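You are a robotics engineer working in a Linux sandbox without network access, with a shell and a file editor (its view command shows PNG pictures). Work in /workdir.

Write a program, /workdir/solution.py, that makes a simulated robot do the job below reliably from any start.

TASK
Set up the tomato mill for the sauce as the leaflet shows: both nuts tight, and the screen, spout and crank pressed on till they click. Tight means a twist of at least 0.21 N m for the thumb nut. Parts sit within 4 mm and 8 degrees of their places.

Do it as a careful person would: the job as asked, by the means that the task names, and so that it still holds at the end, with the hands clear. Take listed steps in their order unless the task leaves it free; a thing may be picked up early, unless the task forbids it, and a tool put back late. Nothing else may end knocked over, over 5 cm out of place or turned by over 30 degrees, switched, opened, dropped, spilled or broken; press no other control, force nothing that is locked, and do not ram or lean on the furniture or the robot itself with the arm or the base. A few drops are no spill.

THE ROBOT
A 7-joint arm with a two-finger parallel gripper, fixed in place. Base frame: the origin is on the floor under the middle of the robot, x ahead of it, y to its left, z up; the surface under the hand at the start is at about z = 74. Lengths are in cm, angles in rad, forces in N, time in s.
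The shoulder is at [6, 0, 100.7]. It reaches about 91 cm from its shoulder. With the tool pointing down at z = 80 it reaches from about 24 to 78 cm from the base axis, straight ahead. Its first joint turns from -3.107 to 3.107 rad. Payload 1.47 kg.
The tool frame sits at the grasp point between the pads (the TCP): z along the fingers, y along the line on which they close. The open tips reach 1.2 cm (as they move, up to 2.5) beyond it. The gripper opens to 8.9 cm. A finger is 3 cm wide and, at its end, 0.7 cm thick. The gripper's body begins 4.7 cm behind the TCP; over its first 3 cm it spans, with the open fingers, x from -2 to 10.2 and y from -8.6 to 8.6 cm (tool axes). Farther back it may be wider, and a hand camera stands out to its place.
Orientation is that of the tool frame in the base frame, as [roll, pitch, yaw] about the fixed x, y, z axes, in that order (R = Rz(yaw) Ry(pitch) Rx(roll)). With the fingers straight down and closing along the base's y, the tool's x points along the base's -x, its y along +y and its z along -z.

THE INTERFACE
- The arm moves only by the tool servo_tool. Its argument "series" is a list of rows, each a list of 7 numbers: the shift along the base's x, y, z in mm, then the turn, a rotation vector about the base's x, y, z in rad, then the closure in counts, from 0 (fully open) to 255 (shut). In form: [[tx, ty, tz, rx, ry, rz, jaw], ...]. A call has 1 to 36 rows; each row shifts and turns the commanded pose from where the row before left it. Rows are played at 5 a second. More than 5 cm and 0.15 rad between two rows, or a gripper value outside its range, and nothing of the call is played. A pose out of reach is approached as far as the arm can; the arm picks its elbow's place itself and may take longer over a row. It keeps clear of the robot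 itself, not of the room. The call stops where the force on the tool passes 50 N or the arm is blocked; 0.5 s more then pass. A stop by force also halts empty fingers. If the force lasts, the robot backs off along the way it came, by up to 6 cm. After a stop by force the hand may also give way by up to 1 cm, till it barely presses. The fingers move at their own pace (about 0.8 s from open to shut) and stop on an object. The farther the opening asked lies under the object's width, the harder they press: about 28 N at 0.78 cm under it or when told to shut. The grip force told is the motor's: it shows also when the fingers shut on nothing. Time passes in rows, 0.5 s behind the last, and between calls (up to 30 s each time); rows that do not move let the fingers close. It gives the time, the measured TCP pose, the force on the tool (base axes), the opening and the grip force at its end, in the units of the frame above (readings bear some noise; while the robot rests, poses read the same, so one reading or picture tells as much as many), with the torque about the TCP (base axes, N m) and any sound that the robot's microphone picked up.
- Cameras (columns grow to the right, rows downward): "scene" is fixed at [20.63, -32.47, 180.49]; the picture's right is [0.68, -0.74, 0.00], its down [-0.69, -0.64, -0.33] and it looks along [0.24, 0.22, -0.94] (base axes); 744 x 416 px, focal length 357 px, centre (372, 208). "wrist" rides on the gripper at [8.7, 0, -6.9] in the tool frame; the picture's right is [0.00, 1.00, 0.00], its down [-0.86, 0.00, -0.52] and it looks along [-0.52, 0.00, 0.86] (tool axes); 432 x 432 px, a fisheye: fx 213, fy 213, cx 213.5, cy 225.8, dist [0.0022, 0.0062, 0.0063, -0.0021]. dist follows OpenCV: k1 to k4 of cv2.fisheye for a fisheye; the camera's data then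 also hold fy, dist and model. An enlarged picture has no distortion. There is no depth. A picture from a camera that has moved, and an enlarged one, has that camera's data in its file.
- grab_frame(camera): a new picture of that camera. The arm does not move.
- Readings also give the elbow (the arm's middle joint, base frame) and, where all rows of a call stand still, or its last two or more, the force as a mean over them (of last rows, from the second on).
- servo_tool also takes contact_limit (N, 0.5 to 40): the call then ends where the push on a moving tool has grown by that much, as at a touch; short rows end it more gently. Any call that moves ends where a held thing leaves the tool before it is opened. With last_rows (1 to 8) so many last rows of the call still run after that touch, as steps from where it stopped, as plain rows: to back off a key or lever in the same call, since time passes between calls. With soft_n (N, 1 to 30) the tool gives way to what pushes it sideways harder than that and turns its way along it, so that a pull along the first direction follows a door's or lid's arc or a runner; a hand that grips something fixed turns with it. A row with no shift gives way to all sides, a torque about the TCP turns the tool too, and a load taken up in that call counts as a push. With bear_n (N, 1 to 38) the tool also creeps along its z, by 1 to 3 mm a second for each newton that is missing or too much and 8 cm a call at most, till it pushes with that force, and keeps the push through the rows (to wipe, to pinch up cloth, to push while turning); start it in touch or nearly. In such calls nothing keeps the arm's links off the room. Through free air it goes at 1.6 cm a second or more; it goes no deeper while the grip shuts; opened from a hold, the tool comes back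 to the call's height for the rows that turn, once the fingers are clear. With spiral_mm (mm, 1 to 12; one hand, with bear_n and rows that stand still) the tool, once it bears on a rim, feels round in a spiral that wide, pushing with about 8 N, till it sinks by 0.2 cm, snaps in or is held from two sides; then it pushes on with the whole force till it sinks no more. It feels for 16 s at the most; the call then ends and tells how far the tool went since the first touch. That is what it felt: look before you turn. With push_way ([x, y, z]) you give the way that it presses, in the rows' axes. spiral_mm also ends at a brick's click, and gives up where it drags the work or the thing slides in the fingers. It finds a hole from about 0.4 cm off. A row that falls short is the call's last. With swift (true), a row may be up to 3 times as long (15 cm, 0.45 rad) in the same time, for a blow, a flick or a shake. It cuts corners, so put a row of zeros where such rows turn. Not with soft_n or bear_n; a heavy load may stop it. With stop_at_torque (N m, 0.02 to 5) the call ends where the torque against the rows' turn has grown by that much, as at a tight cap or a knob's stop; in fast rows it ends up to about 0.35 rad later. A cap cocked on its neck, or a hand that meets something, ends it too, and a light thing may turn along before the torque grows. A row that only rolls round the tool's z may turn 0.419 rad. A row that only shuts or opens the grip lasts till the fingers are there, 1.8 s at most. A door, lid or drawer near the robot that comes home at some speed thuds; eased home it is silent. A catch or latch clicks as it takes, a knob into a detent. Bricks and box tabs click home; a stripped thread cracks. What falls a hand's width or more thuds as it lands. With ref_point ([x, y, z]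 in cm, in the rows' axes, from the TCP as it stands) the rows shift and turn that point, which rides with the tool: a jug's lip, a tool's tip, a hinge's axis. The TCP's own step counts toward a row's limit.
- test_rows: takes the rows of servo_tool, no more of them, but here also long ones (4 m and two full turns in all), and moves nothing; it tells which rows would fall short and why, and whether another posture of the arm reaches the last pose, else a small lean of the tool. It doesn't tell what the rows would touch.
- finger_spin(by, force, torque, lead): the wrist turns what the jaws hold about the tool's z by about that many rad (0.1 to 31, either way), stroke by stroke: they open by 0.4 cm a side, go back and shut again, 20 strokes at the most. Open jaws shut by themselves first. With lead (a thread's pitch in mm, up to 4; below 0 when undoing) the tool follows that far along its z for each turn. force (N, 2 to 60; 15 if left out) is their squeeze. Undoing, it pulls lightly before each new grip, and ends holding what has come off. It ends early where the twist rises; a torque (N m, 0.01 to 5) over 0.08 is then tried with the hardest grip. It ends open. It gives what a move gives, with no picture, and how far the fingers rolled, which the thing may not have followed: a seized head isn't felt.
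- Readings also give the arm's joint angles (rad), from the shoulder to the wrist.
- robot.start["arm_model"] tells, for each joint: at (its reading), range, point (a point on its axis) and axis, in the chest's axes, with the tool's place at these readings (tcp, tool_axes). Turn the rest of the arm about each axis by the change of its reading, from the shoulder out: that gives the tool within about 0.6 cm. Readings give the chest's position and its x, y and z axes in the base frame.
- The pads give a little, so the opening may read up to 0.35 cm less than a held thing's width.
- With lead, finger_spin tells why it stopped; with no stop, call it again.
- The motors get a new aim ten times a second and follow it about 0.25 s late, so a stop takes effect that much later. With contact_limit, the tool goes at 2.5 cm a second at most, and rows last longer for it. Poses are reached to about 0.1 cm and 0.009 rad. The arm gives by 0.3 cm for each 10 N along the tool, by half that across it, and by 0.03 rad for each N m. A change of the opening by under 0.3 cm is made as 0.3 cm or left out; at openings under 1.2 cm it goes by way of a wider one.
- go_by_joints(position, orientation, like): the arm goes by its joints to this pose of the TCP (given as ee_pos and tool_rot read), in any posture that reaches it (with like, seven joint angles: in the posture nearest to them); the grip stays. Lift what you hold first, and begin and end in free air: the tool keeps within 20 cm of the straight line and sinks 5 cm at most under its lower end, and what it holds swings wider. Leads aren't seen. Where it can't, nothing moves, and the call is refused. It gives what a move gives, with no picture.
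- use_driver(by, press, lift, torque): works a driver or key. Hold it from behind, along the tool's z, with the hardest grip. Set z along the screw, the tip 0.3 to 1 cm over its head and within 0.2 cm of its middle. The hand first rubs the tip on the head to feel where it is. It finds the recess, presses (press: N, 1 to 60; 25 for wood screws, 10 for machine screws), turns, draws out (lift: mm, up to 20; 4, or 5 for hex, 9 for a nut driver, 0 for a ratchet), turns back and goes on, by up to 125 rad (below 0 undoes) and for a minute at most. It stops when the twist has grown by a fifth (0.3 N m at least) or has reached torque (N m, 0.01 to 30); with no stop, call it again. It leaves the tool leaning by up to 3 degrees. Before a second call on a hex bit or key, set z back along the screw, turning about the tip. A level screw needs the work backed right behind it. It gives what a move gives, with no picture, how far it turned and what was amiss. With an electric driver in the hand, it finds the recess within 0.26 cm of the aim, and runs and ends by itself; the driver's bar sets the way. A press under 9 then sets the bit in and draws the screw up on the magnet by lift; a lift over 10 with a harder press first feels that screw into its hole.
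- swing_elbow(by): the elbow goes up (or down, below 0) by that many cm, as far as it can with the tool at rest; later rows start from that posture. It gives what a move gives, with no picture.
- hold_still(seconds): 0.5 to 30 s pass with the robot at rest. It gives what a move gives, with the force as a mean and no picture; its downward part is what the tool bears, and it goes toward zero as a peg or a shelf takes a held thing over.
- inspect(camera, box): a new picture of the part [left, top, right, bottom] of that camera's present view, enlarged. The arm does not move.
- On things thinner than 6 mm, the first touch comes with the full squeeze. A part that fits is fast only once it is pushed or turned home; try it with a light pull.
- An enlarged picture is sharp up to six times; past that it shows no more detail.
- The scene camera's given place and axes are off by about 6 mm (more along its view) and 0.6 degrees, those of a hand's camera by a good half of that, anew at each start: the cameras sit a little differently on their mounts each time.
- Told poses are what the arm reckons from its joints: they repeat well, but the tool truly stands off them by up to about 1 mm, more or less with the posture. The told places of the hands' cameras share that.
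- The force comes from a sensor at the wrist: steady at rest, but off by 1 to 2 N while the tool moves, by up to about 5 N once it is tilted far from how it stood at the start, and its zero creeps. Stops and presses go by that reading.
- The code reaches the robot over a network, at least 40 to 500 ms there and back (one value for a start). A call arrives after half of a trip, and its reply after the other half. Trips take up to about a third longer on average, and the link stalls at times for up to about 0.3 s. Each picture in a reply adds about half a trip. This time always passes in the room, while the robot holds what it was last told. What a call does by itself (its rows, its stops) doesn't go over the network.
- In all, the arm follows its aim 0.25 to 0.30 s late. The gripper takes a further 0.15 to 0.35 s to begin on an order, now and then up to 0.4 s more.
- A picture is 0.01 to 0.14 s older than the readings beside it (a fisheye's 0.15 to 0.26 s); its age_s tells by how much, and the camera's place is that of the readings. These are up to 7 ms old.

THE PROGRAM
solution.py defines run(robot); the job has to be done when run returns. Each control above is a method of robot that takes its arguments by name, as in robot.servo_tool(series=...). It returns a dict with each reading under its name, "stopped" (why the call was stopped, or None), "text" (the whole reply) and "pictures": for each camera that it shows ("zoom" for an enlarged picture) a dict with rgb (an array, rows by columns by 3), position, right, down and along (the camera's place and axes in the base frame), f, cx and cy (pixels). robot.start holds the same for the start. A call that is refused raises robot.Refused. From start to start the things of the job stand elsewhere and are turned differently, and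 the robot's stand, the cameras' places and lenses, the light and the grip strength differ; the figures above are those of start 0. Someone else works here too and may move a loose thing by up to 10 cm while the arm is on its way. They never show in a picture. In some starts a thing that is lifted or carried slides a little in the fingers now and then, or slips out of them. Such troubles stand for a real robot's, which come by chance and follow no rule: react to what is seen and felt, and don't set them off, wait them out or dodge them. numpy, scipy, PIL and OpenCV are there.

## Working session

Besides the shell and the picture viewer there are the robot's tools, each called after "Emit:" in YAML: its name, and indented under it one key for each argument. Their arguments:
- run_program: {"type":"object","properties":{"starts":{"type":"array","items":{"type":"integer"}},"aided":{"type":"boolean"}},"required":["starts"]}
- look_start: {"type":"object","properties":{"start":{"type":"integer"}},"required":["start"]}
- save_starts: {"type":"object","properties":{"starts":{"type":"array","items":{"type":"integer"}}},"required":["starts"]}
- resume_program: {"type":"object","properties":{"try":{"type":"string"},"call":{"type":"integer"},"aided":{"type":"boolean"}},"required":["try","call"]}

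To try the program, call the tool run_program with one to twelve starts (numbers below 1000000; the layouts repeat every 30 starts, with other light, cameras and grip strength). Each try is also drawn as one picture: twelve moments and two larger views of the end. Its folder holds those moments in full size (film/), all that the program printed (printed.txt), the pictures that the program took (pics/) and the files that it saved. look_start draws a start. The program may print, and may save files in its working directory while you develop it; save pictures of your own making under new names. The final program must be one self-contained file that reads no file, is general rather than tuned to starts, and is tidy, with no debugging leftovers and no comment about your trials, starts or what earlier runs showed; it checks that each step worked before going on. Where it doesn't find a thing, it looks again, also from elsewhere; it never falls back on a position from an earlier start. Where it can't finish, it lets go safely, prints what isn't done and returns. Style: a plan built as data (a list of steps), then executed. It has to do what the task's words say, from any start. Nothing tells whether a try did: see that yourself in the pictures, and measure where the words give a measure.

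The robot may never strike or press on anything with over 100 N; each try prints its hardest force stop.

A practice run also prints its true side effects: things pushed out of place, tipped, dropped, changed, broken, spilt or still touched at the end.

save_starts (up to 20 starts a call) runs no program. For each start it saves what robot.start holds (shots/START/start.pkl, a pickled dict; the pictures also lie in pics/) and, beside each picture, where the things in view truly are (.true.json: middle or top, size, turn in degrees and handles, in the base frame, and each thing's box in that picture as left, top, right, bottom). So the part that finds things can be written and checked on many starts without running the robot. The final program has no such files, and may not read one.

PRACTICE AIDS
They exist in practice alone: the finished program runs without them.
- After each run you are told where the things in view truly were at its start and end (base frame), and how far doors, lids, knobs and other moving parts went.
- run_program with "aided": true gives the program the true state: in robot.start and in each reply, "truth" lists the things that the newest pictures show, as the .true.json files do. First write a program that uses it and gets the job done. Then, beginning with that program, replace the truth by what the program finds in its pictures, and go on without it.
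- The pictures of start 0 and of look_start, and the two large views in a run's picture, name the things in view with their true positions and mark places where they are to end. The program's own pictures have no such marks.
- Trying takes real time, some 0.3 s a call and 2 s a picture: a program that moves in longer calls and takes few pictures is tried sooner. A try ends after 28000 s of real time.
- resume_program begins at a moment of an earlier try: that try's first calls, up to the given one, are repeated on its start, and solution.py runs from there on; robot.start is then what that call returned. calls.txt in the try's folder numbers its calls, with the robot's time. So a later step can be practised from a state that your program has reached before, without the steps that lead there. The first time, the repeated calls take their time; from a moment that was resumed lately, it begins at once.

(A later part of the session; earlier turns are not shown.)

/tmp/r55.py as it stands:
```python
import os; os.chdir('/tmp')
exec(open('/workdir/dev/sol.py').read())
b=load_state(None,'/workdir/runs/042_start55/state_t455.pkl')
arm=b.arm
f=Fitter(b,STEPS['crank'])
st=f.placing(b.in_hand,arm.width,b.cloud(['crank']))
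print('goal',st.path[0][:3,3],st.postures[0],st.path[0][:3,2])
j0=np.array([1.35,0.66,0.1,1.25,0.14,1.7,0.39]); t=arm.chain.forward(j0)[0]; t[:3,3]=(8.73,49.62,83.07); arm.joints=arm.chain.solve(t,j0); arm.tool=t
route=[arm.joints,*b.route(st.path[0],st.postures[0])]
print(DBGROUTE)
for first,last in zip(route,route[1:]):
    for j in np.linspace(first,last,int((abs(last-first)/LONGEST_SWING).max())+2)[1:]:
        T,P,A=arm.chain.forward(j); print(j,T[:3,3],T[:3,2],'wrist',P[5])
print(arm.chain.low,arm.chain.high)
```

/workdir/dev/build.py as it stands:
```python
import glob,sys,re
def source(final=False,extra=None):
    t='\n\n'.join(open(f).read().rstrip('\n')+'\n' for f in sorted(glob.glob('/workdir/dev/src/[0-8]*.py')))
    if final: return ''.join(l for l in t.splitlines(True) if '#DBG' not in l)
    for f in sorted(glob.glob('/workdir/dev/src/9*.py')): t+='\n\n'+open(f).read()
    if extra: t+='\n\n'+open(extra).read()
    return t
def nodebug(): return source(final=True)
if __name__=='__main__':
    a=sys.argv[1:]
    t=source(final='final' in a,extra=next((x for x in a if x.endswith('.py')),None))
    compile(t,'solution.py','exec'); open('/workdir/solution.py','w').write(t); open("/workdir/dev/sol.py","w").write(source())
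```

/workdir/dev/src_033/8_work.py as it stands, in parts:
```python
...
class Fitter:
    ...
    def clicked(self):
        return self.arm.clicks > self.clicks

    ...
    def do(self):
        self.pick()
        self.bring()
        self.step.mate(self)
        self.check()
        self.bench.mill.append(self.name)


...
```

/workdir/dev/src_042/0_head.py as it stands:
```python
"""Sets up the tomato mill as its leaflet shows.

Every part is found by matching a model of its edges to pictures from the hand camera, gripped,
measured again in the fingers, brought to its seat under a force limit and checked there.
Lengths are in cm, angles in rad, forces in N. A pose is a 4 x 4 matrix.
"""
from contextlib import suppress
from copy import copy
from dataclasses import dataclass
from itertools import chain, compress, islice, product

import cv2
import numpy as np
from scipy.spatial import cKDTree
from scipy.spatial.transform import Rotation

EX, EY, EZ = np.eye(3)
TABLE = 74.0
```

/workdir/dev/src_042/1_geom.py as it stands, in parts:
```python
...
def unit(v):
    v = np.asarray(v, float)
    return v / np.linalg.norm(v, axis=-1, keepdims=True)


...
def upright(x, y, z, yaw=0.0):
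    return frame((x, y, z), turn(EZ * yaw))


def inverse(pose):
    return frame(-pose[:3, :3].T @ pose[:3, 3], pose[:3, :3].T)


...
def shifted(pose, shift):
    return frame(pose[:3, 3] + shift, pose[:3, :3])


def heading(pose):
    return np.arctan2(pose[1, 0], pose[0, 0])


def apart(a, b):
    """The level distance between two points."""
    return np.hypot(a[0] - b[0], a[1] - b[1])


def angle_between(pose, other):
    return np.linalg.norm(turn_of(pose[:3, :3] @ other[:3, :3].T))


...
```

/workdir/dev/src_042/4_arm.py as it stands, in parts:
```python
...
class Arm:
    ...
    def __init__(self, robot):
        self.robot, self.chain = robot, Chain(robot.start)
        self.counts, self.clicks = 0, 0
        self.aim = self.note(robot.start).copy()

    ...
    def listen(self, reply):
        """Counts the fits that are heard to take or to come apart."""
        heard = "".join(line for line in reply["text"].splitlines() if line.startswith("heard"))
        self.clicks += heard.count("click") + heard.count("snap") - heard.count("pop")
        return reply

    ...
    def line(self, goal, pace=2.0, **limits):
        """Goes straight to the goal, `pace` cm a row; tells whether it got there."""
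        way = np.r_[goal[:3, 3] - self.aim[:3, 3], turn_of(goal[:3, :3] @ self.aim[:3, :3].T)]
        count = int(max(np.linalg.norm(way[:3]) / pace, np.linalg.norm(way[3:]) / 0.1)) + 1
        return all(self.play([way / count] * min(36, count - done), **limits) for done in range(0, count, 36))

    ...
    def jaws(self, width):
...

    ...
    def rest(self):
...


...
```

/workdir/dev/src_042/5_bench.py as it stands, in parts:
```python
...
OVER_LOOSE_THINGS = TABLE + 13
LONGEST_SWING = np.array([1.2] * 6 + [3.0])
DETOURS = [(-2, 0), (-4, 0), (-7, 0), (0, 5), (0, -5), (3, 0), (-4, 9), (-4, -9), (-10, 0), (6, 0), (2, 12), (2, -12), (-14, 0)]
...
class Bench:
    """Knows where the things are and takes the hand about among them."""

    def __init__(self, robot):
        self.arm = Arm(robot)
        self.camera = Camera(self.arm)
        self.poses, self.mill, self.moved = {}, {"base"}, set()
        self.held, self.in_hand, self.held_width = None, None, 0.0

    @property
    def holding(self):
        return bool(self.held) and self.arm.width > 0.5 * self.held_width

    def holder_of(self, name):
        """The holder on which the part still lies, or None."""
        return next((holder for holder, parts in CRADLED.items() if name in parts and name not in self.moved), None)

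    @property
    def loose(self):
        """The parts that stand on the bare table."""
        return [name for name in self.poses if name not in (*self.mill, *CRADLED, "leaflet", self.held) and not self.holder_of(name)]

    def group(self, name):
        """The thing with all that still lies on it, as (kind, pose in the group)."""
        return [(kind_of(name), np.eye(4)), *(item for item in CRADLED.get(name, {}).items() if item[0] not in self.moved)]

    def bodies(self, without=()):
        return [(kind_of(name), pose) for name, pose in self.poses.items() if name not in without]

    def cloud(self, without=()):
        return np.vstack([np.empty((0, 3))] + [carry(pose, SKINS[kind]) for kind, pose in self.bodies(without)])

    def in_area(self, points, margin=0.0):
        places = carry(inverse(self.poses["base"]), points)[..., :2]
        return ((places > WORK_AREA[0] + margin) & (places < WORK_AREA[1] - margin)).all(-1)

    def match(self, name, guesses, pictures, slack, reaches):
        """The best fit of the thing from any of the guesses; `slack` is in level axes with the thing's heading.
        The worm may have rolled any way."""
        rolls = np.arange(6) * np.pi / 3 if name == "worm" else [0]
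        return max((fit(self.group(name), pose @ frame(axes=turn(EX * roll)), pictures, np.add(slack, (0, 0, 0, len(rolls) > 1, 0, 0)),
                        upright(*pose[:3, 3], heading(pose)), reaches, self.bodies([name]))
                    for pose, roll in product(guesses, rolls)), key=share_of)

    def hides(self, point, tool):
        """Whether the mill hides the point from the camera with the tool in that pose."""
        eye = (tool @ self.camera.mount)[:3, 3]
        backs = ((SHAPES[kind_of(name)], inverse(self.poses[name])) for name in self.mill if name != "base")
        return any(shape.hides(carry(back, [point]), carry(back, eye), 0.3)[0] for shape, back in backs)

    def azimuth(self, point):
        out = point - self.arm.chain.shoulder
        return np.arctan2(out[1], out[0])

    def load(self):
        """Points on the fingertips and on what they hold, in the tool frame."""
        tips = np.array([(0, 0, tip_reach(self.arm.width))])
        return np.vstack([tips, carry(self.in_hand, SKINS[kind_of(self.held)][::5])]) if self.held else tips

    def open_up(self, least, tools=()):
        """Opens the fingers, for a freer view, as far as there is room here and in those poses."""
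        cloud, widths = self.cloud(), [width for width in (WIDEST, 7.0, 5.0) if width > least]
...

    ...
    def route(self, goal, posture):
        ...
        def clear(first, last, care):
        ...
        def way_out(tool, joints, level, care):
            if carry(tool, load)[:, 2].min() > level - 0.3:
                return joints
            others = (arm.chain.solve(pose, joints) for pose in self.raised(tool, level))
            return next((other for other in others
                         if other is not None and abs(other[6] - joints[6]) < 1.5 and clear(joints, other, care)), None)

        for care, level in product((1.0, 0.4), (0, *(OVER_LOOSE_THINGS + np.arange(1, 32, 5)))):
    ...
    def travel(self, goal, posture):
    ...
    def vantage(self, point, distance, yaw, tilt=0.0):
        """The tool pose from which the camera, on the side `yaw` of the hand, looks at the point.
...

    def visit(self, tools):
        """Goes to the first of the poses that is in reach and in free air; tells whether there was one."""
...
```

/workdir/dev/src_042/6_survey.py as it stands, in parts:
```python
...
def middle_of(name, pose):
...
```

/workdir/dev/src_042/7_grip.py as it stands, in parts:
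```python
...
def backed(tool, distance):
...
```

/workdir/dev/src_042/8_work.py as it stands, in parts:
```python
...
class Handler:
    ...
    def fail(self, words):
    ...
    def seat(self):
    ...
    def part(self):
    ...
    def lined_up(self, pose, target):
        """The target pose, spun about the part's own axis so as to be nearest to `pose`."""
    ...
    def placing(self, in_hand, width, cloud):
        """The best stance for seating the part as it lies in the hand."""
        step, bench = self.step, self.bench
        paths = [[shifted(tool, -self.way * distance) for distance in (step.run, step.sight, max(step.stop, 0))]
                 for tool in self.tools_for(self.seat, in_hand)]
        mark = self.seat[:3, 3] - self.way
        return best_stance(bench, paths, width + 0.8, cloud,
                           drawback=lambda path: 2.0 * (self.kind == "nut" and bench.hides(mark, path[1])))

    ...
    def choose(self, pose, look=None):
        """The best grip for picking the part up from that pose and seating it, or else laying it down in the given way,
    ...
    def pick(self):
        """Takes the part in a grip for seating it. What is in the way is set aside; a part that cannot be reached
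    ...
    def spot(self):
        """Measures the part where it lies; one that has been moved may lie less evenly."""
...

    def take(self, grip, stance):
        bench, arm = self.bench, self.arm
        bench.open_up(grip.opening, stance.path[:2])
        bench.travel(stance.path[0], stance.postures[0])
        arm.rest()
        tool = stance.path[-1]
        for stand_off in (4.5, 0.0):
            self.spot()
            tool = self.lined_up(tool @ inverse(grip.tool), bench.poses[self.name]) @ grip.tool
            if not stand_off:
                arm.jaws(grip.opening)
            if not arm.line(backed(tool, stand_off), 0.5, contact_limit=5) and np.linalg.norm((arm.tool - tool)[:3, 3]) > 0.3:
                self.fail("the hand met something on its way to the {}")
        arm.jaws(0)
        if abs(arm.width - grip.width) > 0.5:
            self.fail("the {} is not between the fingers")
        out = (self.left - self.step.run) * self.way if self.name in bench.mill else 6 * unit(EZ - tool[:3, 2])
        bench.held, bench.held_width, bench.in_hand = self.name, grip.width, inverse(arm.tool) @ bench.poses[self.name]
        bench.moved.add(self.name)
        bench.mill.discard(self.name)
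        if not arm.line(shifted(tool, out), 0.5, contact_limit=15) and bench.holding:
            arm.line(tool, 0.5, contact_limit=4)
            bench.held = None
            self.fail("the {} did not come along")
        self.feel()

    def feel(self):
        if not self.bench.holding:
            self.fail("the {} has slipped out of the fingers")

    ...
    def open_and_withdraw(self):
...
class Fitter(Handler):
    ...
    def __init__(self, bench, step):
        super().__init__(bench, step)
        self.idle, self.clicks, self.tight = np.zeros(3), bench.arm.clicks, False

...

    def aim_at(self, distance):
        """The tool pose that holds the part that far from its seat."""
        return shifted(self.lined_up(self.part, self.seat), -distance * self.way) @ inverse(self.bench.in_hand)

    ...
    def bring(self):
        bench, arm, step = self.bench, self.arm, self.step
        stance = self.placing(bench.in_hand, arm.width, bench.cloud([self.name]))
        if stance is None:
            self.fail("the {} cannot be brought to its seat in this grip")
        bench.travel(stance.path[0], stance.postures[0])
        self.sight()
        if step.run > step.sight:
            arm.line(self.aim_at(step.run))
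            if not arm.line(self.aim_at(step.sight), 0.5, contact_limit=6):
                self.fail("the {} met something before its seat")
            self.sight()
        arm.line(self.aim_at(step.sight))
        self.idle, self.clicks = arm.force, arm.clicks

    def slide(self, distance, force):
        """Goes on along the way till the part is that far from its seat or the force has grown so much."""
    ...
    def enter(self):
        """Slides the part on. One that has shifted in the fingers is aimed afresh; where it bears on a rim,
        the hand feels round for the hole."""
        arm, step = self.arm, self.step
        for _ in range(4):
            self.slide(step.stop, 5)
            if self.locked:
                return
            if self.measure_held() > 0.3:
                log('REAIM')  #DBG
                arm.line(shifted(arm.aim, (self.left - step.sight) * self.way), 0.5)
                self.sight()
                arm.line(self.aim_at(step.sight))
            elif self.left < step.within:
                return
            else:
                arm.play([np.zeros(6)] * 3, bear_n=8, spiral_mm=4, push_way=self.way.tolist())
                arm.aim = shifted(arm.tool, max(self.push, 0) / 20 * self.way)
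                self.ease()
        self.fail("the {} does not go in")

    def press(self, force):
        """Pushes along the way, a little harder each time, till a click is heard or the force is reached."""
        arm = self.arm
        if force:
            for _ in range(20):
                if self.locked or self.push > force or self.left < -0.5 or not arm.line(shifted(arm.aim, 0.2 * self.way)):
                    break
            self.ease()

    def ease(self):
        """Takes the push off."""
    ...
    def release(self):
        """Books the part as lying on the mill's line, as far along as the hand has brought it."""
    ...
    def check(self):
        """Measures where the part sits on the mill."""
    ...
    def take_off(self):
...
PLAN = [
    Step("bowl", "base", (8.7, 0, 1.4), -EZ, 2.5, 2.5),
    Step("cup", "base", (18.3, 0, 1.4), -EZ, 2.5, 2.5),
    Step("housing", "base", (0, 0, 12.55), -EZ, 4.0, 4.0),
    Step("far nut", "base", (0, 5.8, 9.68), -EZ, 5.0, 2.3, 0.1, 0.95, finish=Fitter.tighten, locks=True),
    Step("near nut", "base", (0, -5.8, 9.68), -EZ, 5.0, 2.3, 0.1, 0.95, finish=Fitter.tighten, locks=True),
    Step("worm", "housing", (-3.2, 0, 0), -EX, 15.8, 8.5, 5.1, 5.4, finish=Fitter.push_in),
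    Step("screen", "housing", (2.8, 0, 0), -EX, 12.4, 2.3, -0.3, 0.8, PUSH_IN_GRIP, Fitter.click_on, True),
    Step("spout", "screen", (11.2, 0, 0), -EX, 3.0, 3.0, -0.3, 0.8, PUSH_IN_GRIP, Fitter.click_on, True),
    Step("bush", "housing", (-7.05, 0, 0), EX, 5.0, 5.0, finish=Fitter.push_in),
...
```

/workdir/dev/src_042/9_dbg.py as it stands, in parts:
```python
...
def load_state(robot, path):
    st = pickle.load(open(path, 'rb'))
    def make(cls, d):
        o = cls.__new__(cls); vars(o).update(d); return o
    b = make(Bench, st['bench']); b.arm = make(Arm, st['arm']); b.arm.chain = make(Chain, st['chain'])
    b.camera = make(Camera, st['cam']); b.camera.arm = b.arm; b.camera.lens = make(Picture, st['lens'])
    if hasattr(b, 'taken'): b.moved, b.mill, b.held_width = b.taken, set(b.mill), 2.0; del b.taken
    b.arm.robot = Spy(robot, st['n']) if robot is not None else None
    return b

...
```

```bash
cd /workdir/dev; python3 - <<'E'
def sub(p,a,b):
    s=open(p).read(); assert s.count(a)==1,(p,a,s.count(a)); open(p,'w').write(s.replace(a,b))
sub('src/5_bench.py','''            return next((other for other in others
                         if other is not None and abs(other[6] - joints[6]) < 1.5 and clear(joints, other, care)), None)
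''','''            easy = (other for other in others if other is not None and abs(other[6] - joints[6]) < 1.5
                    and other[3] < max(joints[3], TIGHTEST_ELBOW))
            return next((other for other in easy if clear(joints, other, care)), None)
''')
sub('src/5_bench.py','LONGEST_SWING = np.array([1.2] * 6 + [3.0])','LONGEST_SWING, TIGHTEST_ELBOW = np.array([1.2] * 6 + [3.0]), 2.6')
sub('src/4_arm.py','self.counts, self.clicks = 0, 0','self.counts, self.clicks = 0, []')
sub('src/4_arm.py','''        """Counts the fits that are heard to take or to come apart."""
        heard = "".join(line for line in reply["text"].splitlines() if line.startswith("heard"))
        self.clicks += heard.count("click") + heard.count("snap") - heard.count("pop")
''','''        """Notes the fits that are heard to take (True) or to come apart (False)."""
        heard = "".join(line for line in reply["text"].splitlines() if line.startswith("heard"))
        self.clicks += [sound != "pop" for sound in re.findall("click|snap|pop", heard)]
''')
sub('src/0_head.py','from contextlib import suppress','import re\nfrom contextlib import suppress')
W='src/8_work.py'
s=open(W).read()
old=s[s.index('    def take(self, grip, stance):'):s.index('    def feel(self):')]
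new='''    def grasp(self, grip, stance):
        bench, arm = self.bench, self.arm
        bench.open_up(grip.opening, stance.path[:2])
        bench.travel(stance.path[0], stance.postures[0])
        arm.rest()
        tool = stance.path[-1]
        for stand_off in (4.5, 0.0):
            self.spot()
            tool = self.lined_up(tool @ inverse(grip.tool), bench.poses[self.name]) @ grip.tool
            if not stand_off:
                arm.jaws(grip.opening)
            if not arm.line(backed(tool, stand_off), 0.5, contact_limit=5) and np.linalg.norm((arm.tool - tool)[:3, 3]) > 0.3:
                self.fail("the hand met something on its way to the {}")
        arm.jaws(0)
        if abs(arm.width - grip.width) > 0.5:
            self.fail("the {} is not between the fingers")
        bench.held, bench.held_width, bench.in_hand = self.name, grip.width, inverse(arm.tool) @ bench.poses[self.name]
        bench.moved.add(self.name)
        bench.mill.discard(self.name)

    def take(self, grip, stance):
        """Grasps the part and lifts it, or draws it off the mill."""
        bench, arm = self.bench, self.arm
        mounted = self.name in bench.mill
        self.grasp(grip, stance)
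        tool = arm.aim
        out = (self.left - self.step.run) * self.way if mounted else 6 * unit(EZ - tool[:3, 2])
        if not arm.line(shifted(tool, out), 0.5, contact_limit=15) and bench.holding:
            arm.line(tool, 0.5, contact_limit=4)
            bench.held = None
            self.fail("the {} did not come along")
        self.feel()

'''
sub(W,old,new)
sub(W,'self.idle, self.clicks, self.tight = np.zeros(3), bench.arm.clicks, False','self.idle, self.heard, self.tight = np.zeros(3), len(bench.arm.clicks), False')
s=open(W).read()
old=s[s.index('    @property\n    def locked(self):'):s.index('    def aim_at(self, distance):')]
new='''    @property
    def clicks(self):
        return self.arm.clicks[self.heard:]

    @property
    def locked(self):
        return self.tight or any(self.clicks[-1:])

    @property
    def in_place(self):
        return max(abs(self.left), self.astray) < 0.3 and angle_between(self.part, self.lined_up(self.part, self.seat)) < 0.13

    @property
    def done(self):
        return self.in_place and (self.locked or not self.step.locks)

    def attempt(self):
        """Does what is still to do. A part that does not go home is taken off for a fresh start, unless it has clicked."""
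        if self.name not in self.bench.mill:
            self.pick()
            self.bring()
            self.put()
        elif self.step.push and not self.done:
            self.straighten()
            self.put()
        if not self.done and self.step.finish and self.astray < 0.8:
            self.step.finish(self)
            self.check()
        if not self.done:
            if not (self.tight or any(self.clicks)):
                self.take_off()
            self.fail("the {} did not go home")
        level = upright(*self.part[:2, 3], self.seat[2, 3], heading(self.part))
        self.bench.poses[self.name] = self.lined_up(self.part, level)

    def review(self):
        """Looks once more whether the part is still in its place."""
        bench, middle = self.bench, middle_of(self.name, self.seat)
        if bench.visit(bench.vantage(middle, distance, bench.azimuth(middle) + side, -0.1)
                       for distance, side in product((28, 34), (2.4, -2.4, 1.2, -1.2))):
            self.check()
            if not self.in_place:
                self.attempt()

'''
sub(W,old,new)
sub(W,'''        self.idle, self.clicks = arm.force, arm.clicks

''','''        self.idle, self.heard = arm.force, len(arm.clicks)

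    def straighten(self):
        """Grasps a part that hangs loose on the mill and lifts it back onto its line."""
        self.grasp(*self.choose(self.part) or self.fail("no grip on the {} is in reach"))
        self.arm.line(self.aim_at(max(self.left, 0)), 0.3)
        self.idle = self.arm.force

    def put(self):
        self.enter()
        self.press(self.step.push)
        self.release()
        self.open_and_withdraw()
        self.check()

''')
sub(W,'''            self.slide(step.stop, 5)
            if self.locked:''','''            if self.slide(0.5 if step.push else step.stop, 5) and step.push:
                self.slide(step.stop, step.push)
            if self.locked:''')
sub(W,'''        """Pushes along the way, a little harder each time, till a click is heard or the force is reached."""
''','''        """Pushes along the way, a little harder each time, till a click is heard or the force is reached.
        After a click the push stays on, since the least pull may undo the fit behind it."""
''')
sub(W,'''                if self.locked or self.push > force or self.left < -0.5 or not arm.line(shifted(arm.aim, 0.2 * self.way)):
                    break
            self.ease()''','''                if self.locked or self.push > force or self.left < -0.5 or not arm.line(shifted(arm.aim, 0.2 * self.way)):
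                    break
            if not self.locked:
                self.ease()''')
sub(W,'12.4, 2.3, -0.3, 0.8','12.4, 2.3, -0.4, 0.8')
sub(W,'3.0, 3.0, -0.3, 0.8','3.0, 3.0, -0.4, 0.8')
sub('src/9_dbg.py',"    if hasattr(b, 'taken')","    if not isinstance(b.arm.clicks, list): b.arm.clicks = [True] * b.arm.clicks\n    if hasattr(b, 'taken')")
E
python3 build.py; python3 /tmp/r55.py; cat dry.py | head -60
```

```text
goal [16.82 55.39 84.3 ] [ 1.44  0.6   0.23  2.36  0.7  -0.97 -0.26] [ 0.43  0.75 -0.5 ]
[(1.0, np.float64(93.0))]
[1.33 0.51 0.12 1.37 0.14 1.74 0.4 ] [ 8.73 49.62 96.25] [-0.25 -0.41 -0.87] wrist [ 14.45  53.06 121.19]
[ 1.43  0.42  0.16  1.65  0.54  0.91 -0.  ] [-2.16 63.   95.43] [-0.46  0.22 -0.86] wrist [  6.84  50.42 116.1 ]
[ 1.52  0.33  0.2   1.93  0.93  0.09 -0.41] [ 0.5  67.27 97.5 ] [-0.22  0.72 -0.66] wrist [  0.13  45.37 111.16]
[ 1.62  0.24  0.24  2.21  1.32 -0.74 -0.82] [11.92 56.34 98.83] [ 0.43  0.75 -0.5 ] wrist [ -4.82  38.28 106.56]
[ 1.44  0.6   0.23  2.36  0.7  -0.97 -0.26] [16.82 55.39 84.3 ] [ 0.43  0.75 -0.5 ] wrist [ 2.66 34.63 90.19]
[-3.05 -2.02 -3.05 -0.05 -3.05 -1.66 -3.05] [3.05 2.06 3.05 3.16 3.05 3.11 3.05]
exec(open('/workdir/dev/sol.py').read())
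log=lambda *a:None
truth_log=log
class Fake:
    class Refused(Exception): pass
    def __init__(s,k):
        s.start=pickle.load(open(f'/workdir/shots/{k}/start.pkl','rb')); s.ch=Chain(s.start); s.ch.low=s.ch.low-.1; s.ch.high=s.ch.high+.1; s.q=np.array(s.start['joint angles']); s.T=s.ch.forward(s.q)[0]; s.w=8.88; s.obj=0; s.notes=[]; s.n=0
        s.T=frame(s.start['ee_pos'],Rotation.from_euler('xyz',s.start['tool_rot']).as_matrix())
    def rep(s): return {'ee_pos':s.T[:3,3].copy(),'tool_rot':Rotation.from_matrix(s.T[:3,:3]).as_euler('xyz'),'joint angles':s.q,'gripper_width':s.w,'force':[0,0,0],'torque':[0,0,0],'text':'','stopped':None}
    def servo_tool(s,series,**k):
        for r in series: s.T=frame(s.T[:3,3]+np.array(r[:3])/10,turn(r[3:6])@s.T[:3,:3]); s.w=max(WIDEST-.035*r[6],s.obj,0)
        q=s.ch.solve(s.T,s.q)
        if q is None: s.notes.append('unreach')
        else:
            if abs(q[6]-s.q[6])>3: s.notes.append('j7wrap')
            s.q=q
        return s.rep()
    def go_by_joints(s,position,orientation,like):
        s.T=frame(position,Rotation.from_euler('xyz',orientation).as_matrix()); s.q=np.array(like); return s.rep()
    def hold_still(s,seconds): return s.rep()
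def patch_(cls):
    def deco(f):
        old=getattr(cls,f.__name__); setattr(cls,f.__name__,lambda s,*a,**k: f(s,old,*a,**k))
    return deco
INFO={}
@patch_(Handler)
def spot(s,old): pass
@patch_(Handler)
def measure_held(s,old): return 0
@patch_(Handler)
def take(s,old,g,st):
    INFO['pick']=f'lean {lean_of(st.path[-1]):.2f} c{st.cost:.1f}'; s.arm.robot.obj=0; s.arm.robot.grab=g.width; old(s,g,st)
@patch_(Arm)
def jaws(s,old,w):
    s.robot.obj=getattr(s.robot,'grab',0) if w==0 else 0
    if w==0: s.robot.grab=0
    old(s,w)
@patch_(Handler)
def lay_down(s,old,suits):
    old(s,suits); s.arm.robot.notes.append(f"parked {s.name} {carry(inverse(s.bench.poses['base']),s.bench.poses[s.name][:3,3])[:2].round()}")
@patch_(Handler)
def placing(s,old,*a):
    s.st=old(s,*a); return s.st
@patch_(Fitter)
def measure_mill(s,old): pass
@patch_(Fitter)
def slide(s,old,d,f): return old(s,max(d,0),f)
@patch_(Fitter)
def press(s,old,f):
    if f>10: s.arm.clicks+=1
@patch_(Fitter)
def pinch_on(s,old): old(s); s.arm.clicks+=1
@patch_(Fitter)
def draw_tight(s,old,m): return True
@patch_(Fitter)
def check(s,old): s.bench.open_up(s.arm.width)
STEPS['crank'].finish=Fitter.pinch_on
Arm.strokes=lambda s,*a: False
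Q0=np.array([.3,-.3,0,1.9,0,1.4,0])
def dry(k,poses,steps=range(12)):
```

```bash
cd /workdir/dev; python3 - <<'E'
def sub(p,a,b):
    s=open(p).read(); assert s.count(a)==1,(p,a,s.count(a)); open(p,'w').write(s.replace(a,b))
W='src/8_work.py'
sub(W,'''        level = upright(*self.part[:2, 3], self.seat[2, 3], heading(self.part))
        self.bench.poses[self.name] = self.lined_up(self.part, level)

''','''        if any(step.parent == self.name for step in PLAN):
            self.book_level()

    def book_level(self):
        """The seat fixes the part's height and tilt more exactly than a picture tells them."""
        level = upright(*self.part[:2, 3], self.seat[2, 3], heading(self.part))
        self.bench.poses[self.name] = self.lined_up(self.part, level)

''')
sub(W,'''                self.slide(step.stop, step.push)
            if self.locked:''','''                self.slide(step.stop, step.push)
            if any(self.clicks):''')
sub(W,'(step.run, step.sight, max(step.stop, 0))]','(step.run, step.sight, step.stop if step.push else max(step.stop, 0))]')
s=open('dry.py').read().replace('s.arm.clicks+=1','s.arm.clicks+=[True]'); open('dry.py','w').write(s)
E
grep -n "clicks" dry2.py; python3 build.py; tail -22 dry.py; ./mk 042_start52 t385 8 "FIRST=7"
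```

```text
Q0=np.array([.3,-.3,0,1.9,0,1.4,0])
def dry(k,poses,steps=range(12)):
    b=Bench(Fake(k)); b.poses=dict(poses); out=[]
    for i,step in enumerate(PLAN):
        if i not in steps: b.poses[step.part]=b.poses[step.parent]@frame(step.seat); b.mill.add(step.part); b.moved.add(step.part); continue
        f=Fitter(b,step); t=time.time(); DBGROUTE.clear(); b.arm.robot.notes=[]; INFO['pick']='c0'
        try:
            f.attempt(); err=''; place=f.st
            if EXTRA and step.way[0]:
                if step.part=='crank': f.take_off(); b.poses['crank']=f.seat; b.mill.add('crank')
                elif step.part!='worm': b.poses[step.part]=shifted(f.seat,-.5*f.way); step.finish(f)
        except Trouble as e:
            err=str(e); b.held=None; b.arm.swing(b.arm.chain.forward(Q0)[0],Q0); b.arm.robot.obj=0; b.poses[step.part]=b.poses[step.parent]@frame(step.seat); b.mill.add(step.part); place=None
        least=min([r[0] for r in DBGROUTE]+[3]); dt=time.time()-t
        if err or b.arm.robot.notes or least<1 or dt>12 or max(place.cost,float(INFO['pick'].split('c')[1]))>(5.5 if i==9 else 2.5):
            out.append(f"{step.part}: {err} {INFO['pick']} place {place and round(place.cost,1)} way {least:.1f} {set(b.arm.robot.notes) or ''} {dt:.0f}s")
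    return out
EXTRA='EXTRA' in os.environ
if __name__=='__main__':
    L=pickle.load(open('layouts.pkl','rb'))
    for k in eval(sys.argv[1]):
        t=time.time(); o=dry(k,L[k]); print(k,f'{time.time()-t:.0f}s',' | '.join(o),flush=True)
== state t385 at call 385
```

Emit:
resume_program:
  try: "042_start52"
  call: 385

```text
start 52: the program ran to its end; ended at 932 s after 31 calls; force stops 0; side effects: none; picture: runs/043_start52/film.png
truly, at the start (base frame, cm): mill housing middle [55.0, 33.1, 78.3], turned -55.0 degrees; mill worm middle [69.3, -23.5, 79.0], turned -22.0 degrees; spacer bush middle [28.7, 31.1, 77.0], turned -106.0 degrees; hopper middle [47.6, -34.9, 77.7], turned -78.0 degrees; tomato pusher middle [42.7, 8.6, 79.4], turned -94.0 degrees; pulp bowl middle [43.5, -15.3, 76.5], turned 137.0 degrees; skin cup middle [37.0, -3.7, 76.5], turned -151.0 degrees; thumb nut middle [38.8, 14.2, 75.0], turned 98.0 degrees; thumb nut middle [41.7, 19.0, 75.0], turned -76.0 degrees; cone screen middle [59.9, -21.1, 79.1], turned 79.0 degrees; skin spout middle [63.0, -32.7, 79.0], turned 94.0 degrees; mill crank middle [29.3, 39.7, 77.1], turned -3.0 degrees
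truly, at the end (base frame, cm): mill housing middle [52.7, 13.0, 87.4], turned 24.0 degrees; mill worm middle [53.5, 10.3, 86.5], turned 12.0 degrees; spacer bush middle [28.7, 31.1, 77.0], turned -106.0 degrees; hopper middle [47.6, -34.9, 77.7], turned -78.0 degrees; tomato pusher middle [42.7, 8.6, 79.4], turned -94.0 degrees; pulp bowl middle [55.2, 3.6, 77.9], turned 171.0 degrees; skin cup middle [57.9, -5.7, 77.9], turned 180.0 degrees; thumb nut middle [58.5, 13.4, 84.7], turned 6.0 degrees; thumb nut middle [47.3, 10.4, 84.7], turned 83.0 degrees; cone screen middle [55.4, 3.2, 86.6], turned -166.0 degrees; skin spout middle [57.3, -3.6, 86.6], turned -168.0 degrees; mill crank middle [29.3, 39.7, 77.1], turned -3.0 degrees; drying rack middle [65.1, -25.2, 76.3], turned -75.0 degrees; leaflet middle [84.5, 13.3, 87.3], turned -75.0 degrees
spout: resumed
```

```bash
cd /workdir/dev; ./lg ../runs/043_start52/log.txt | sed -E 's/ T \[[^]]*\]//' | cut -c1-170 | tail -28
```

```text
 #390 servo t894 [-0.03 0.12 4.] [57.29 -3.53 100.11] F [-0.2 0.3 -0.7] w 8.87 
 #391 servo t895 [-0.03 0.12 4.] [57.35 -3.44 104.09] F [0.2 0. -0.7] w 8.87 
 #392 servo t896 [57.35 -3.45 104.05] F [-0.1 0.1 -0.4] w 8.87 
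 #393 go_by t900 [58.88 -2.16 108.36] F [-0.3 0.2 -0.6] w 8.87 [-0.26 0.1 0.12 1.62 0.23 1.34 -1.29] 
 #394 hold_ t901 [58.88 -2.15 108.35] F [-0.2 0.3 -0.5] w 8.87 
 #396 go_by t905 [58.06 -7.14 108.32] F [0.1 0. -0.4] w 8.87 [-0.07 0.09 0.04 1.64 -0.25 1.34 1.3] 
 #397 hold_ t906 [58.06 -7.13 108.31] F [0.1 0. -0.5] w 8.87 
 fit1 spout share 0.67 [56.89 -2.05 85.66] yaw -74.7 moved [0.62 0.01 -0.92] [-0.07 3.72 -0.08] n3 first 0.38
 #399 servo t908 [58.06 -7.13 108.31] F [0.2 0. -0.4] w 8.87 
 #400 go_by t910 [57.73 -4.94 91.69] F [0. 0.1 -0.3] w 8.87 [-0.14 0.23 0.02 1.89 0.07 1.04 1.15] 
 #401 hold_ t911 [57.67 -5.02 91.69] F [0. 0.2 -0.2] w 8.87 
 fit2 spout share 0.78 [56.89 -2.1 85.73] yaw -74.4 moved [0.05 -0.01 0.07] [0.01 0.3 0.28] n1 first 0.78
 #403 servo t912 [0.02 -0.08 0.06] CL5 [57.75 -5.08 91.81] F [-0.1 0. -0.4] w 8.87 
 fit3 spout share 0.78 [56.87 -2.12 85.73] yaw -74.4 moved [0.02 -0.02 0.] [-0. 0.06 -0.02] n1 first 0.78
 #405 servo t914 [57.75 -5.08 91.76] F [0. 0.1 -0.3] w 4.99 
 #406 servo t917 [-0.11 0.32 -4.49] CL5 [57.61 -4.79 87.21] F [0. 0.2 -0.2] w 4.99 
 #407 servo t920 [57.61 -4.77 87.26] F [0.1 0. -0.4] w 3.48 
 #408 servo t921 [-0. 0.09 0.97] [57.59 -4.7 88.18] F [0.2 -0.1 -0.4] w 3.48 
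 #409 servo t922 [-0.06 0.23 0.] CL5 [57.55 -4.43 88.17] F [0.2 -0.2 -0.2] w 3.48 
 #410 servo t924 [-0.23 0.83 0.01] CL18.0 [57.48 -4.06 88.38] F [3.2 -6.8 0.7] w 3.48 heard: snap
 #411 servo t926 [57.48 -4.06 88.38] F [-0.1 0.1 -0.4] w 4.52 
 #412 servo t928 [0.01 -0.02 4.] [57.28 -3.63 92.19] F [-0.1 0.3 -0.4] w 4.52 
 #413 servo t929 [0.01 -0.02 4.] [57.31 -3.67 96.19] F [0. 0.2 -0.6] w 4.52 
 #414 servo t931 [57.33 -3.67 96.21] F [0. 0.3 -0.5] w 8.84 
 fit4 bowl+cup+nut+housing+nut+screen+worm share 0.75 [0.03 -0.04 -0.04] yaw 0.0 moved [-0.01 0.02 -0.02] [-0.03 -0.02 0.01] 0.3s
 fit5 spout share 0.72 [56.72 -1.49 86.64] yaw -74.5 moved [-0.04 -0. 0.15] [-0. -0.31 0.06] n1 first 0.72
CHECK spout 0.716 [0.06 -0. 0.15]
ALL DONE
```

```bash
cd /workdir/dev; python3 build.py; timeout 570 ./dryall "range(30)" 2>&1 | cut -c1-220; cat /tmp/d0.txt /tmp/d1.txt | wc -l
```

```text
0 23s crank:  lean 0.64 c2.9 place 3.8 way 0.4  3s
3 32s crank:  lean 0.64 c2.9 place 3.8 way 0.4 {'parked pusher [-23.  -4.]'} 5s
4 36s near nut:  lean 0.20 c1.7 place 1.0 way 1.0  14s | crank:  lean 0.51 c2.5 place 4.8 way 1.0 {'parked pusher [  9. -11.]', 'parked crank [-19.  -8.]'} 4s
5 20s crank:  lean 0.64 c2.9 place 3.8 way 0.4  2s
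6 30s worm:  lean 0.42 c2.6 place 0.9 way 1.0  6s | crank:  lean 0.51 c2.3 place 4.8 way 0.4 {'parked pusher [  8. -13.]'} 4s
9 24s spout:  lean 0.36 c2.6 place 0.6 way 1.0  4s | crank:  lean 0.64 c2.9 place 4.0 way 0.4  2s
11 24s crank:  lean 0.51 c2.3 place 4.8 way 0.4  2s
12 25s crank:  lean 0.51 c2.3 place 4.8 way 0.4  2s
14 34s near nut:  lean 0.40 c1.5 place 1.5 way 1.0  14s | crank:  lean 0.51 c2.5 place 4.8 way 1.0 {'parked crank [-11.  -6.]'} 1s
16 20s crank:  lean 0.64 c2.9 place 3.8 way 0.4  2s
17 27s crank:  lean 0.51 c2.5 place 4.8 way 1.0 {'parked crank [-10.  -9.]'} 1s
18 25s crank:  lean 0.51 c2.7 place 4.8 way 1.0 {'parked crank [-20. -19.]'} 1s
19 20s crank:  lean 0.51 c2.5 place 4.8 way 1.0 {'parked crank [-15.  -8.]'} 1s
23 27s crank:  lean 0.64 c2.9 place 3.8 way 0.4  2s
24 23s crank:  lean 0.51 c2.3 place 4.8 way 0.4  2s
25 19s crank:  lean 0.51 c2.5 place 4.8 way 1.0 {'parked crank [-15. -12.]'} 1s
26 26s bush:  lean 0.00 c0.9 place 1.8 way 1.0 {'parked pusher [-19.  -2.]'} 2s | crank:  lean 0.51 c3.0 place 4.8 way 0.4 {'parked pusher [-24.  -0.]', 'parked crank [-37. -16.]', 'unreach'} 4s
27 21s crank:  lean 0.51 c2.5 place 5.0 way 1.0 {'parked crank [-17.  -2.]'} 1s
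29 21s crank:  lean 0.64 c3.0 place 3.8 way 0.4  2s
30
```

```bash
cd /workdir/dev; python3 - <<'E'
def sub(p,a,b):
    s=open(p).read(); assert s.count(a)==1,(p,a,s.count(a)); open(p,'w').write(s.replace(a,b))
sub('src/5_bench.py','''            easy = (other for other in others if other is not None and abs(other[6] - joints[6]) < 1.5
                    and other[3] < max(joints[3], TIGHTEST_ELBOW))
            return next((other for other in easy if clear(joints, other, care)), None)
''','''            others = sorted((other for other in others if other is not None and abs(other[6] - joints[6]) < 1.5),
                            key=lambda other: other[3] > max(joints[3], EASY_ELBOW))
            return next((other for other in others if clear(joints, other, care)), None)
''')
sub('src/5_bench.py','TIGHTEST_ELBOW','EASY_ELBOW')
E
python3 build.py; python3 /tmp/r55.py | tail -6; timeout 560 ./dryall "range(30)" 2>&1 | cut -c1-150; cat /tmp/d0.txt /tmp/d1.txt | wc -l
```

```text
[1.33 0.51 0.12 1.37 0.14 1.74 0.4 ] [ 8.73 49.62 96.25] [-0.25 -0.41 -0.87] wrist [ 14.45  53.06 121.19]
[ 1.43  0.42  0.16  1.65  0.54  0.91 -0.  ] [-2.16 63.   95.43] [-0.46  0.22 -0.86] wrist [  6.84  50.42 116.1 ]
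[ 1.52  0.33  0.2   1.93  0.93  0.09 -0.41] [ 0.5  67.27 97.5 ] [-0.22  0.72 -0.66] wrist [  0.13  45.37 111.16]
[ 1.62  0.24  0.24  2.21  1.32 -0.74 -0.82] [11.92 56.34 98.83] [ 0.43  0.75 -0.5 ] wrist [ -4.82  38.28 106.56]
[ 1.44  0.6   0.23  2.36  0.7  -0.97 -0.26] [16.82 55.39 84.3 ] [ 0.43  0.75 -0.5 ] wrist [ 2.66 34.63 90.19]
[-3.05 -2.02 -3.05 -0.05 -3.05 -1.66 -3.05] [3.05 2.06 3.05 3.16 3.05 3.11 3.05]
3 33s crank:  lean 0.64 c2.9 place 3.8 way 0.4 {'parked pusher [-23.  -4.]'} 6s
4 38s near nut:  lean 0.20 c1.7 place 1.0 way 1.0  14s | crank:  lean 0.51 c2.5 place 4.8 way 1.0 {'parked crank [-19.  -8.]', 'parked pusher [  9. -1
6 33s worm:  lean 0.42 c2.6 place 0.9 way 1.0  6s | crank:  lean 0.51 c2.3 place 4.8 way 0.4 {'parked pusher [  8. -13.]'} 5s
9 26s spout:  lean 0.36 c2.6 place 0.6 way 1.0  4s | crank:  lean 0.64 c2.9 place 4.0 way 0.4  2s
12 27s crank:  lean 0.51 c2.3 place 4.8 way 0.4  2s
14 35s near nut:  lean 0.40 c1.5 place 1.5 way 1.0  14s | crank:  lean 0.51 c2.5 place 4.8 way 1.0 {'parked crank [-11.  -6.]'} 2s
17 29s crank:  lean 0.51 c2.5 place 4.8 way 1.0 {'parked crank [-10.  -9.]'} 2s
18 26s crank:  lean 0.51 c2.7 place 4.8 way 1.0 {'parked crank [-20. -19.]'} 1s
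19 21s crank:  lean 0.51 c2.5 place 4.8 way 1.0 {'parked crank [-15.  -8.]'} 2s
23 28s crank:  lean 0.64 c2.9 place 3.8 way 0.4  2s
24 24s crank:  lean 0.51 c2.3 place 4.8 way 0.4  2s
25 20s crank:  lean 0.51 c2.5 place 4.8 way 1.0 {'parked crank [-15. -12.]'} 1s
26 25s bush:  lean 0.00 c0.9 place 1.8 way 1.0 {'parked pusher [-19.  -2.]'} 2s | crank:  lean 0.51 c3.0 place 4.8 way 0.4 {'unreach', 'parked pusher 
27 22s crank:  lean 0.51 c2.5 place 5.0 way 1.0 {'parked crank [-17.  -2.]'} 2s
30
```

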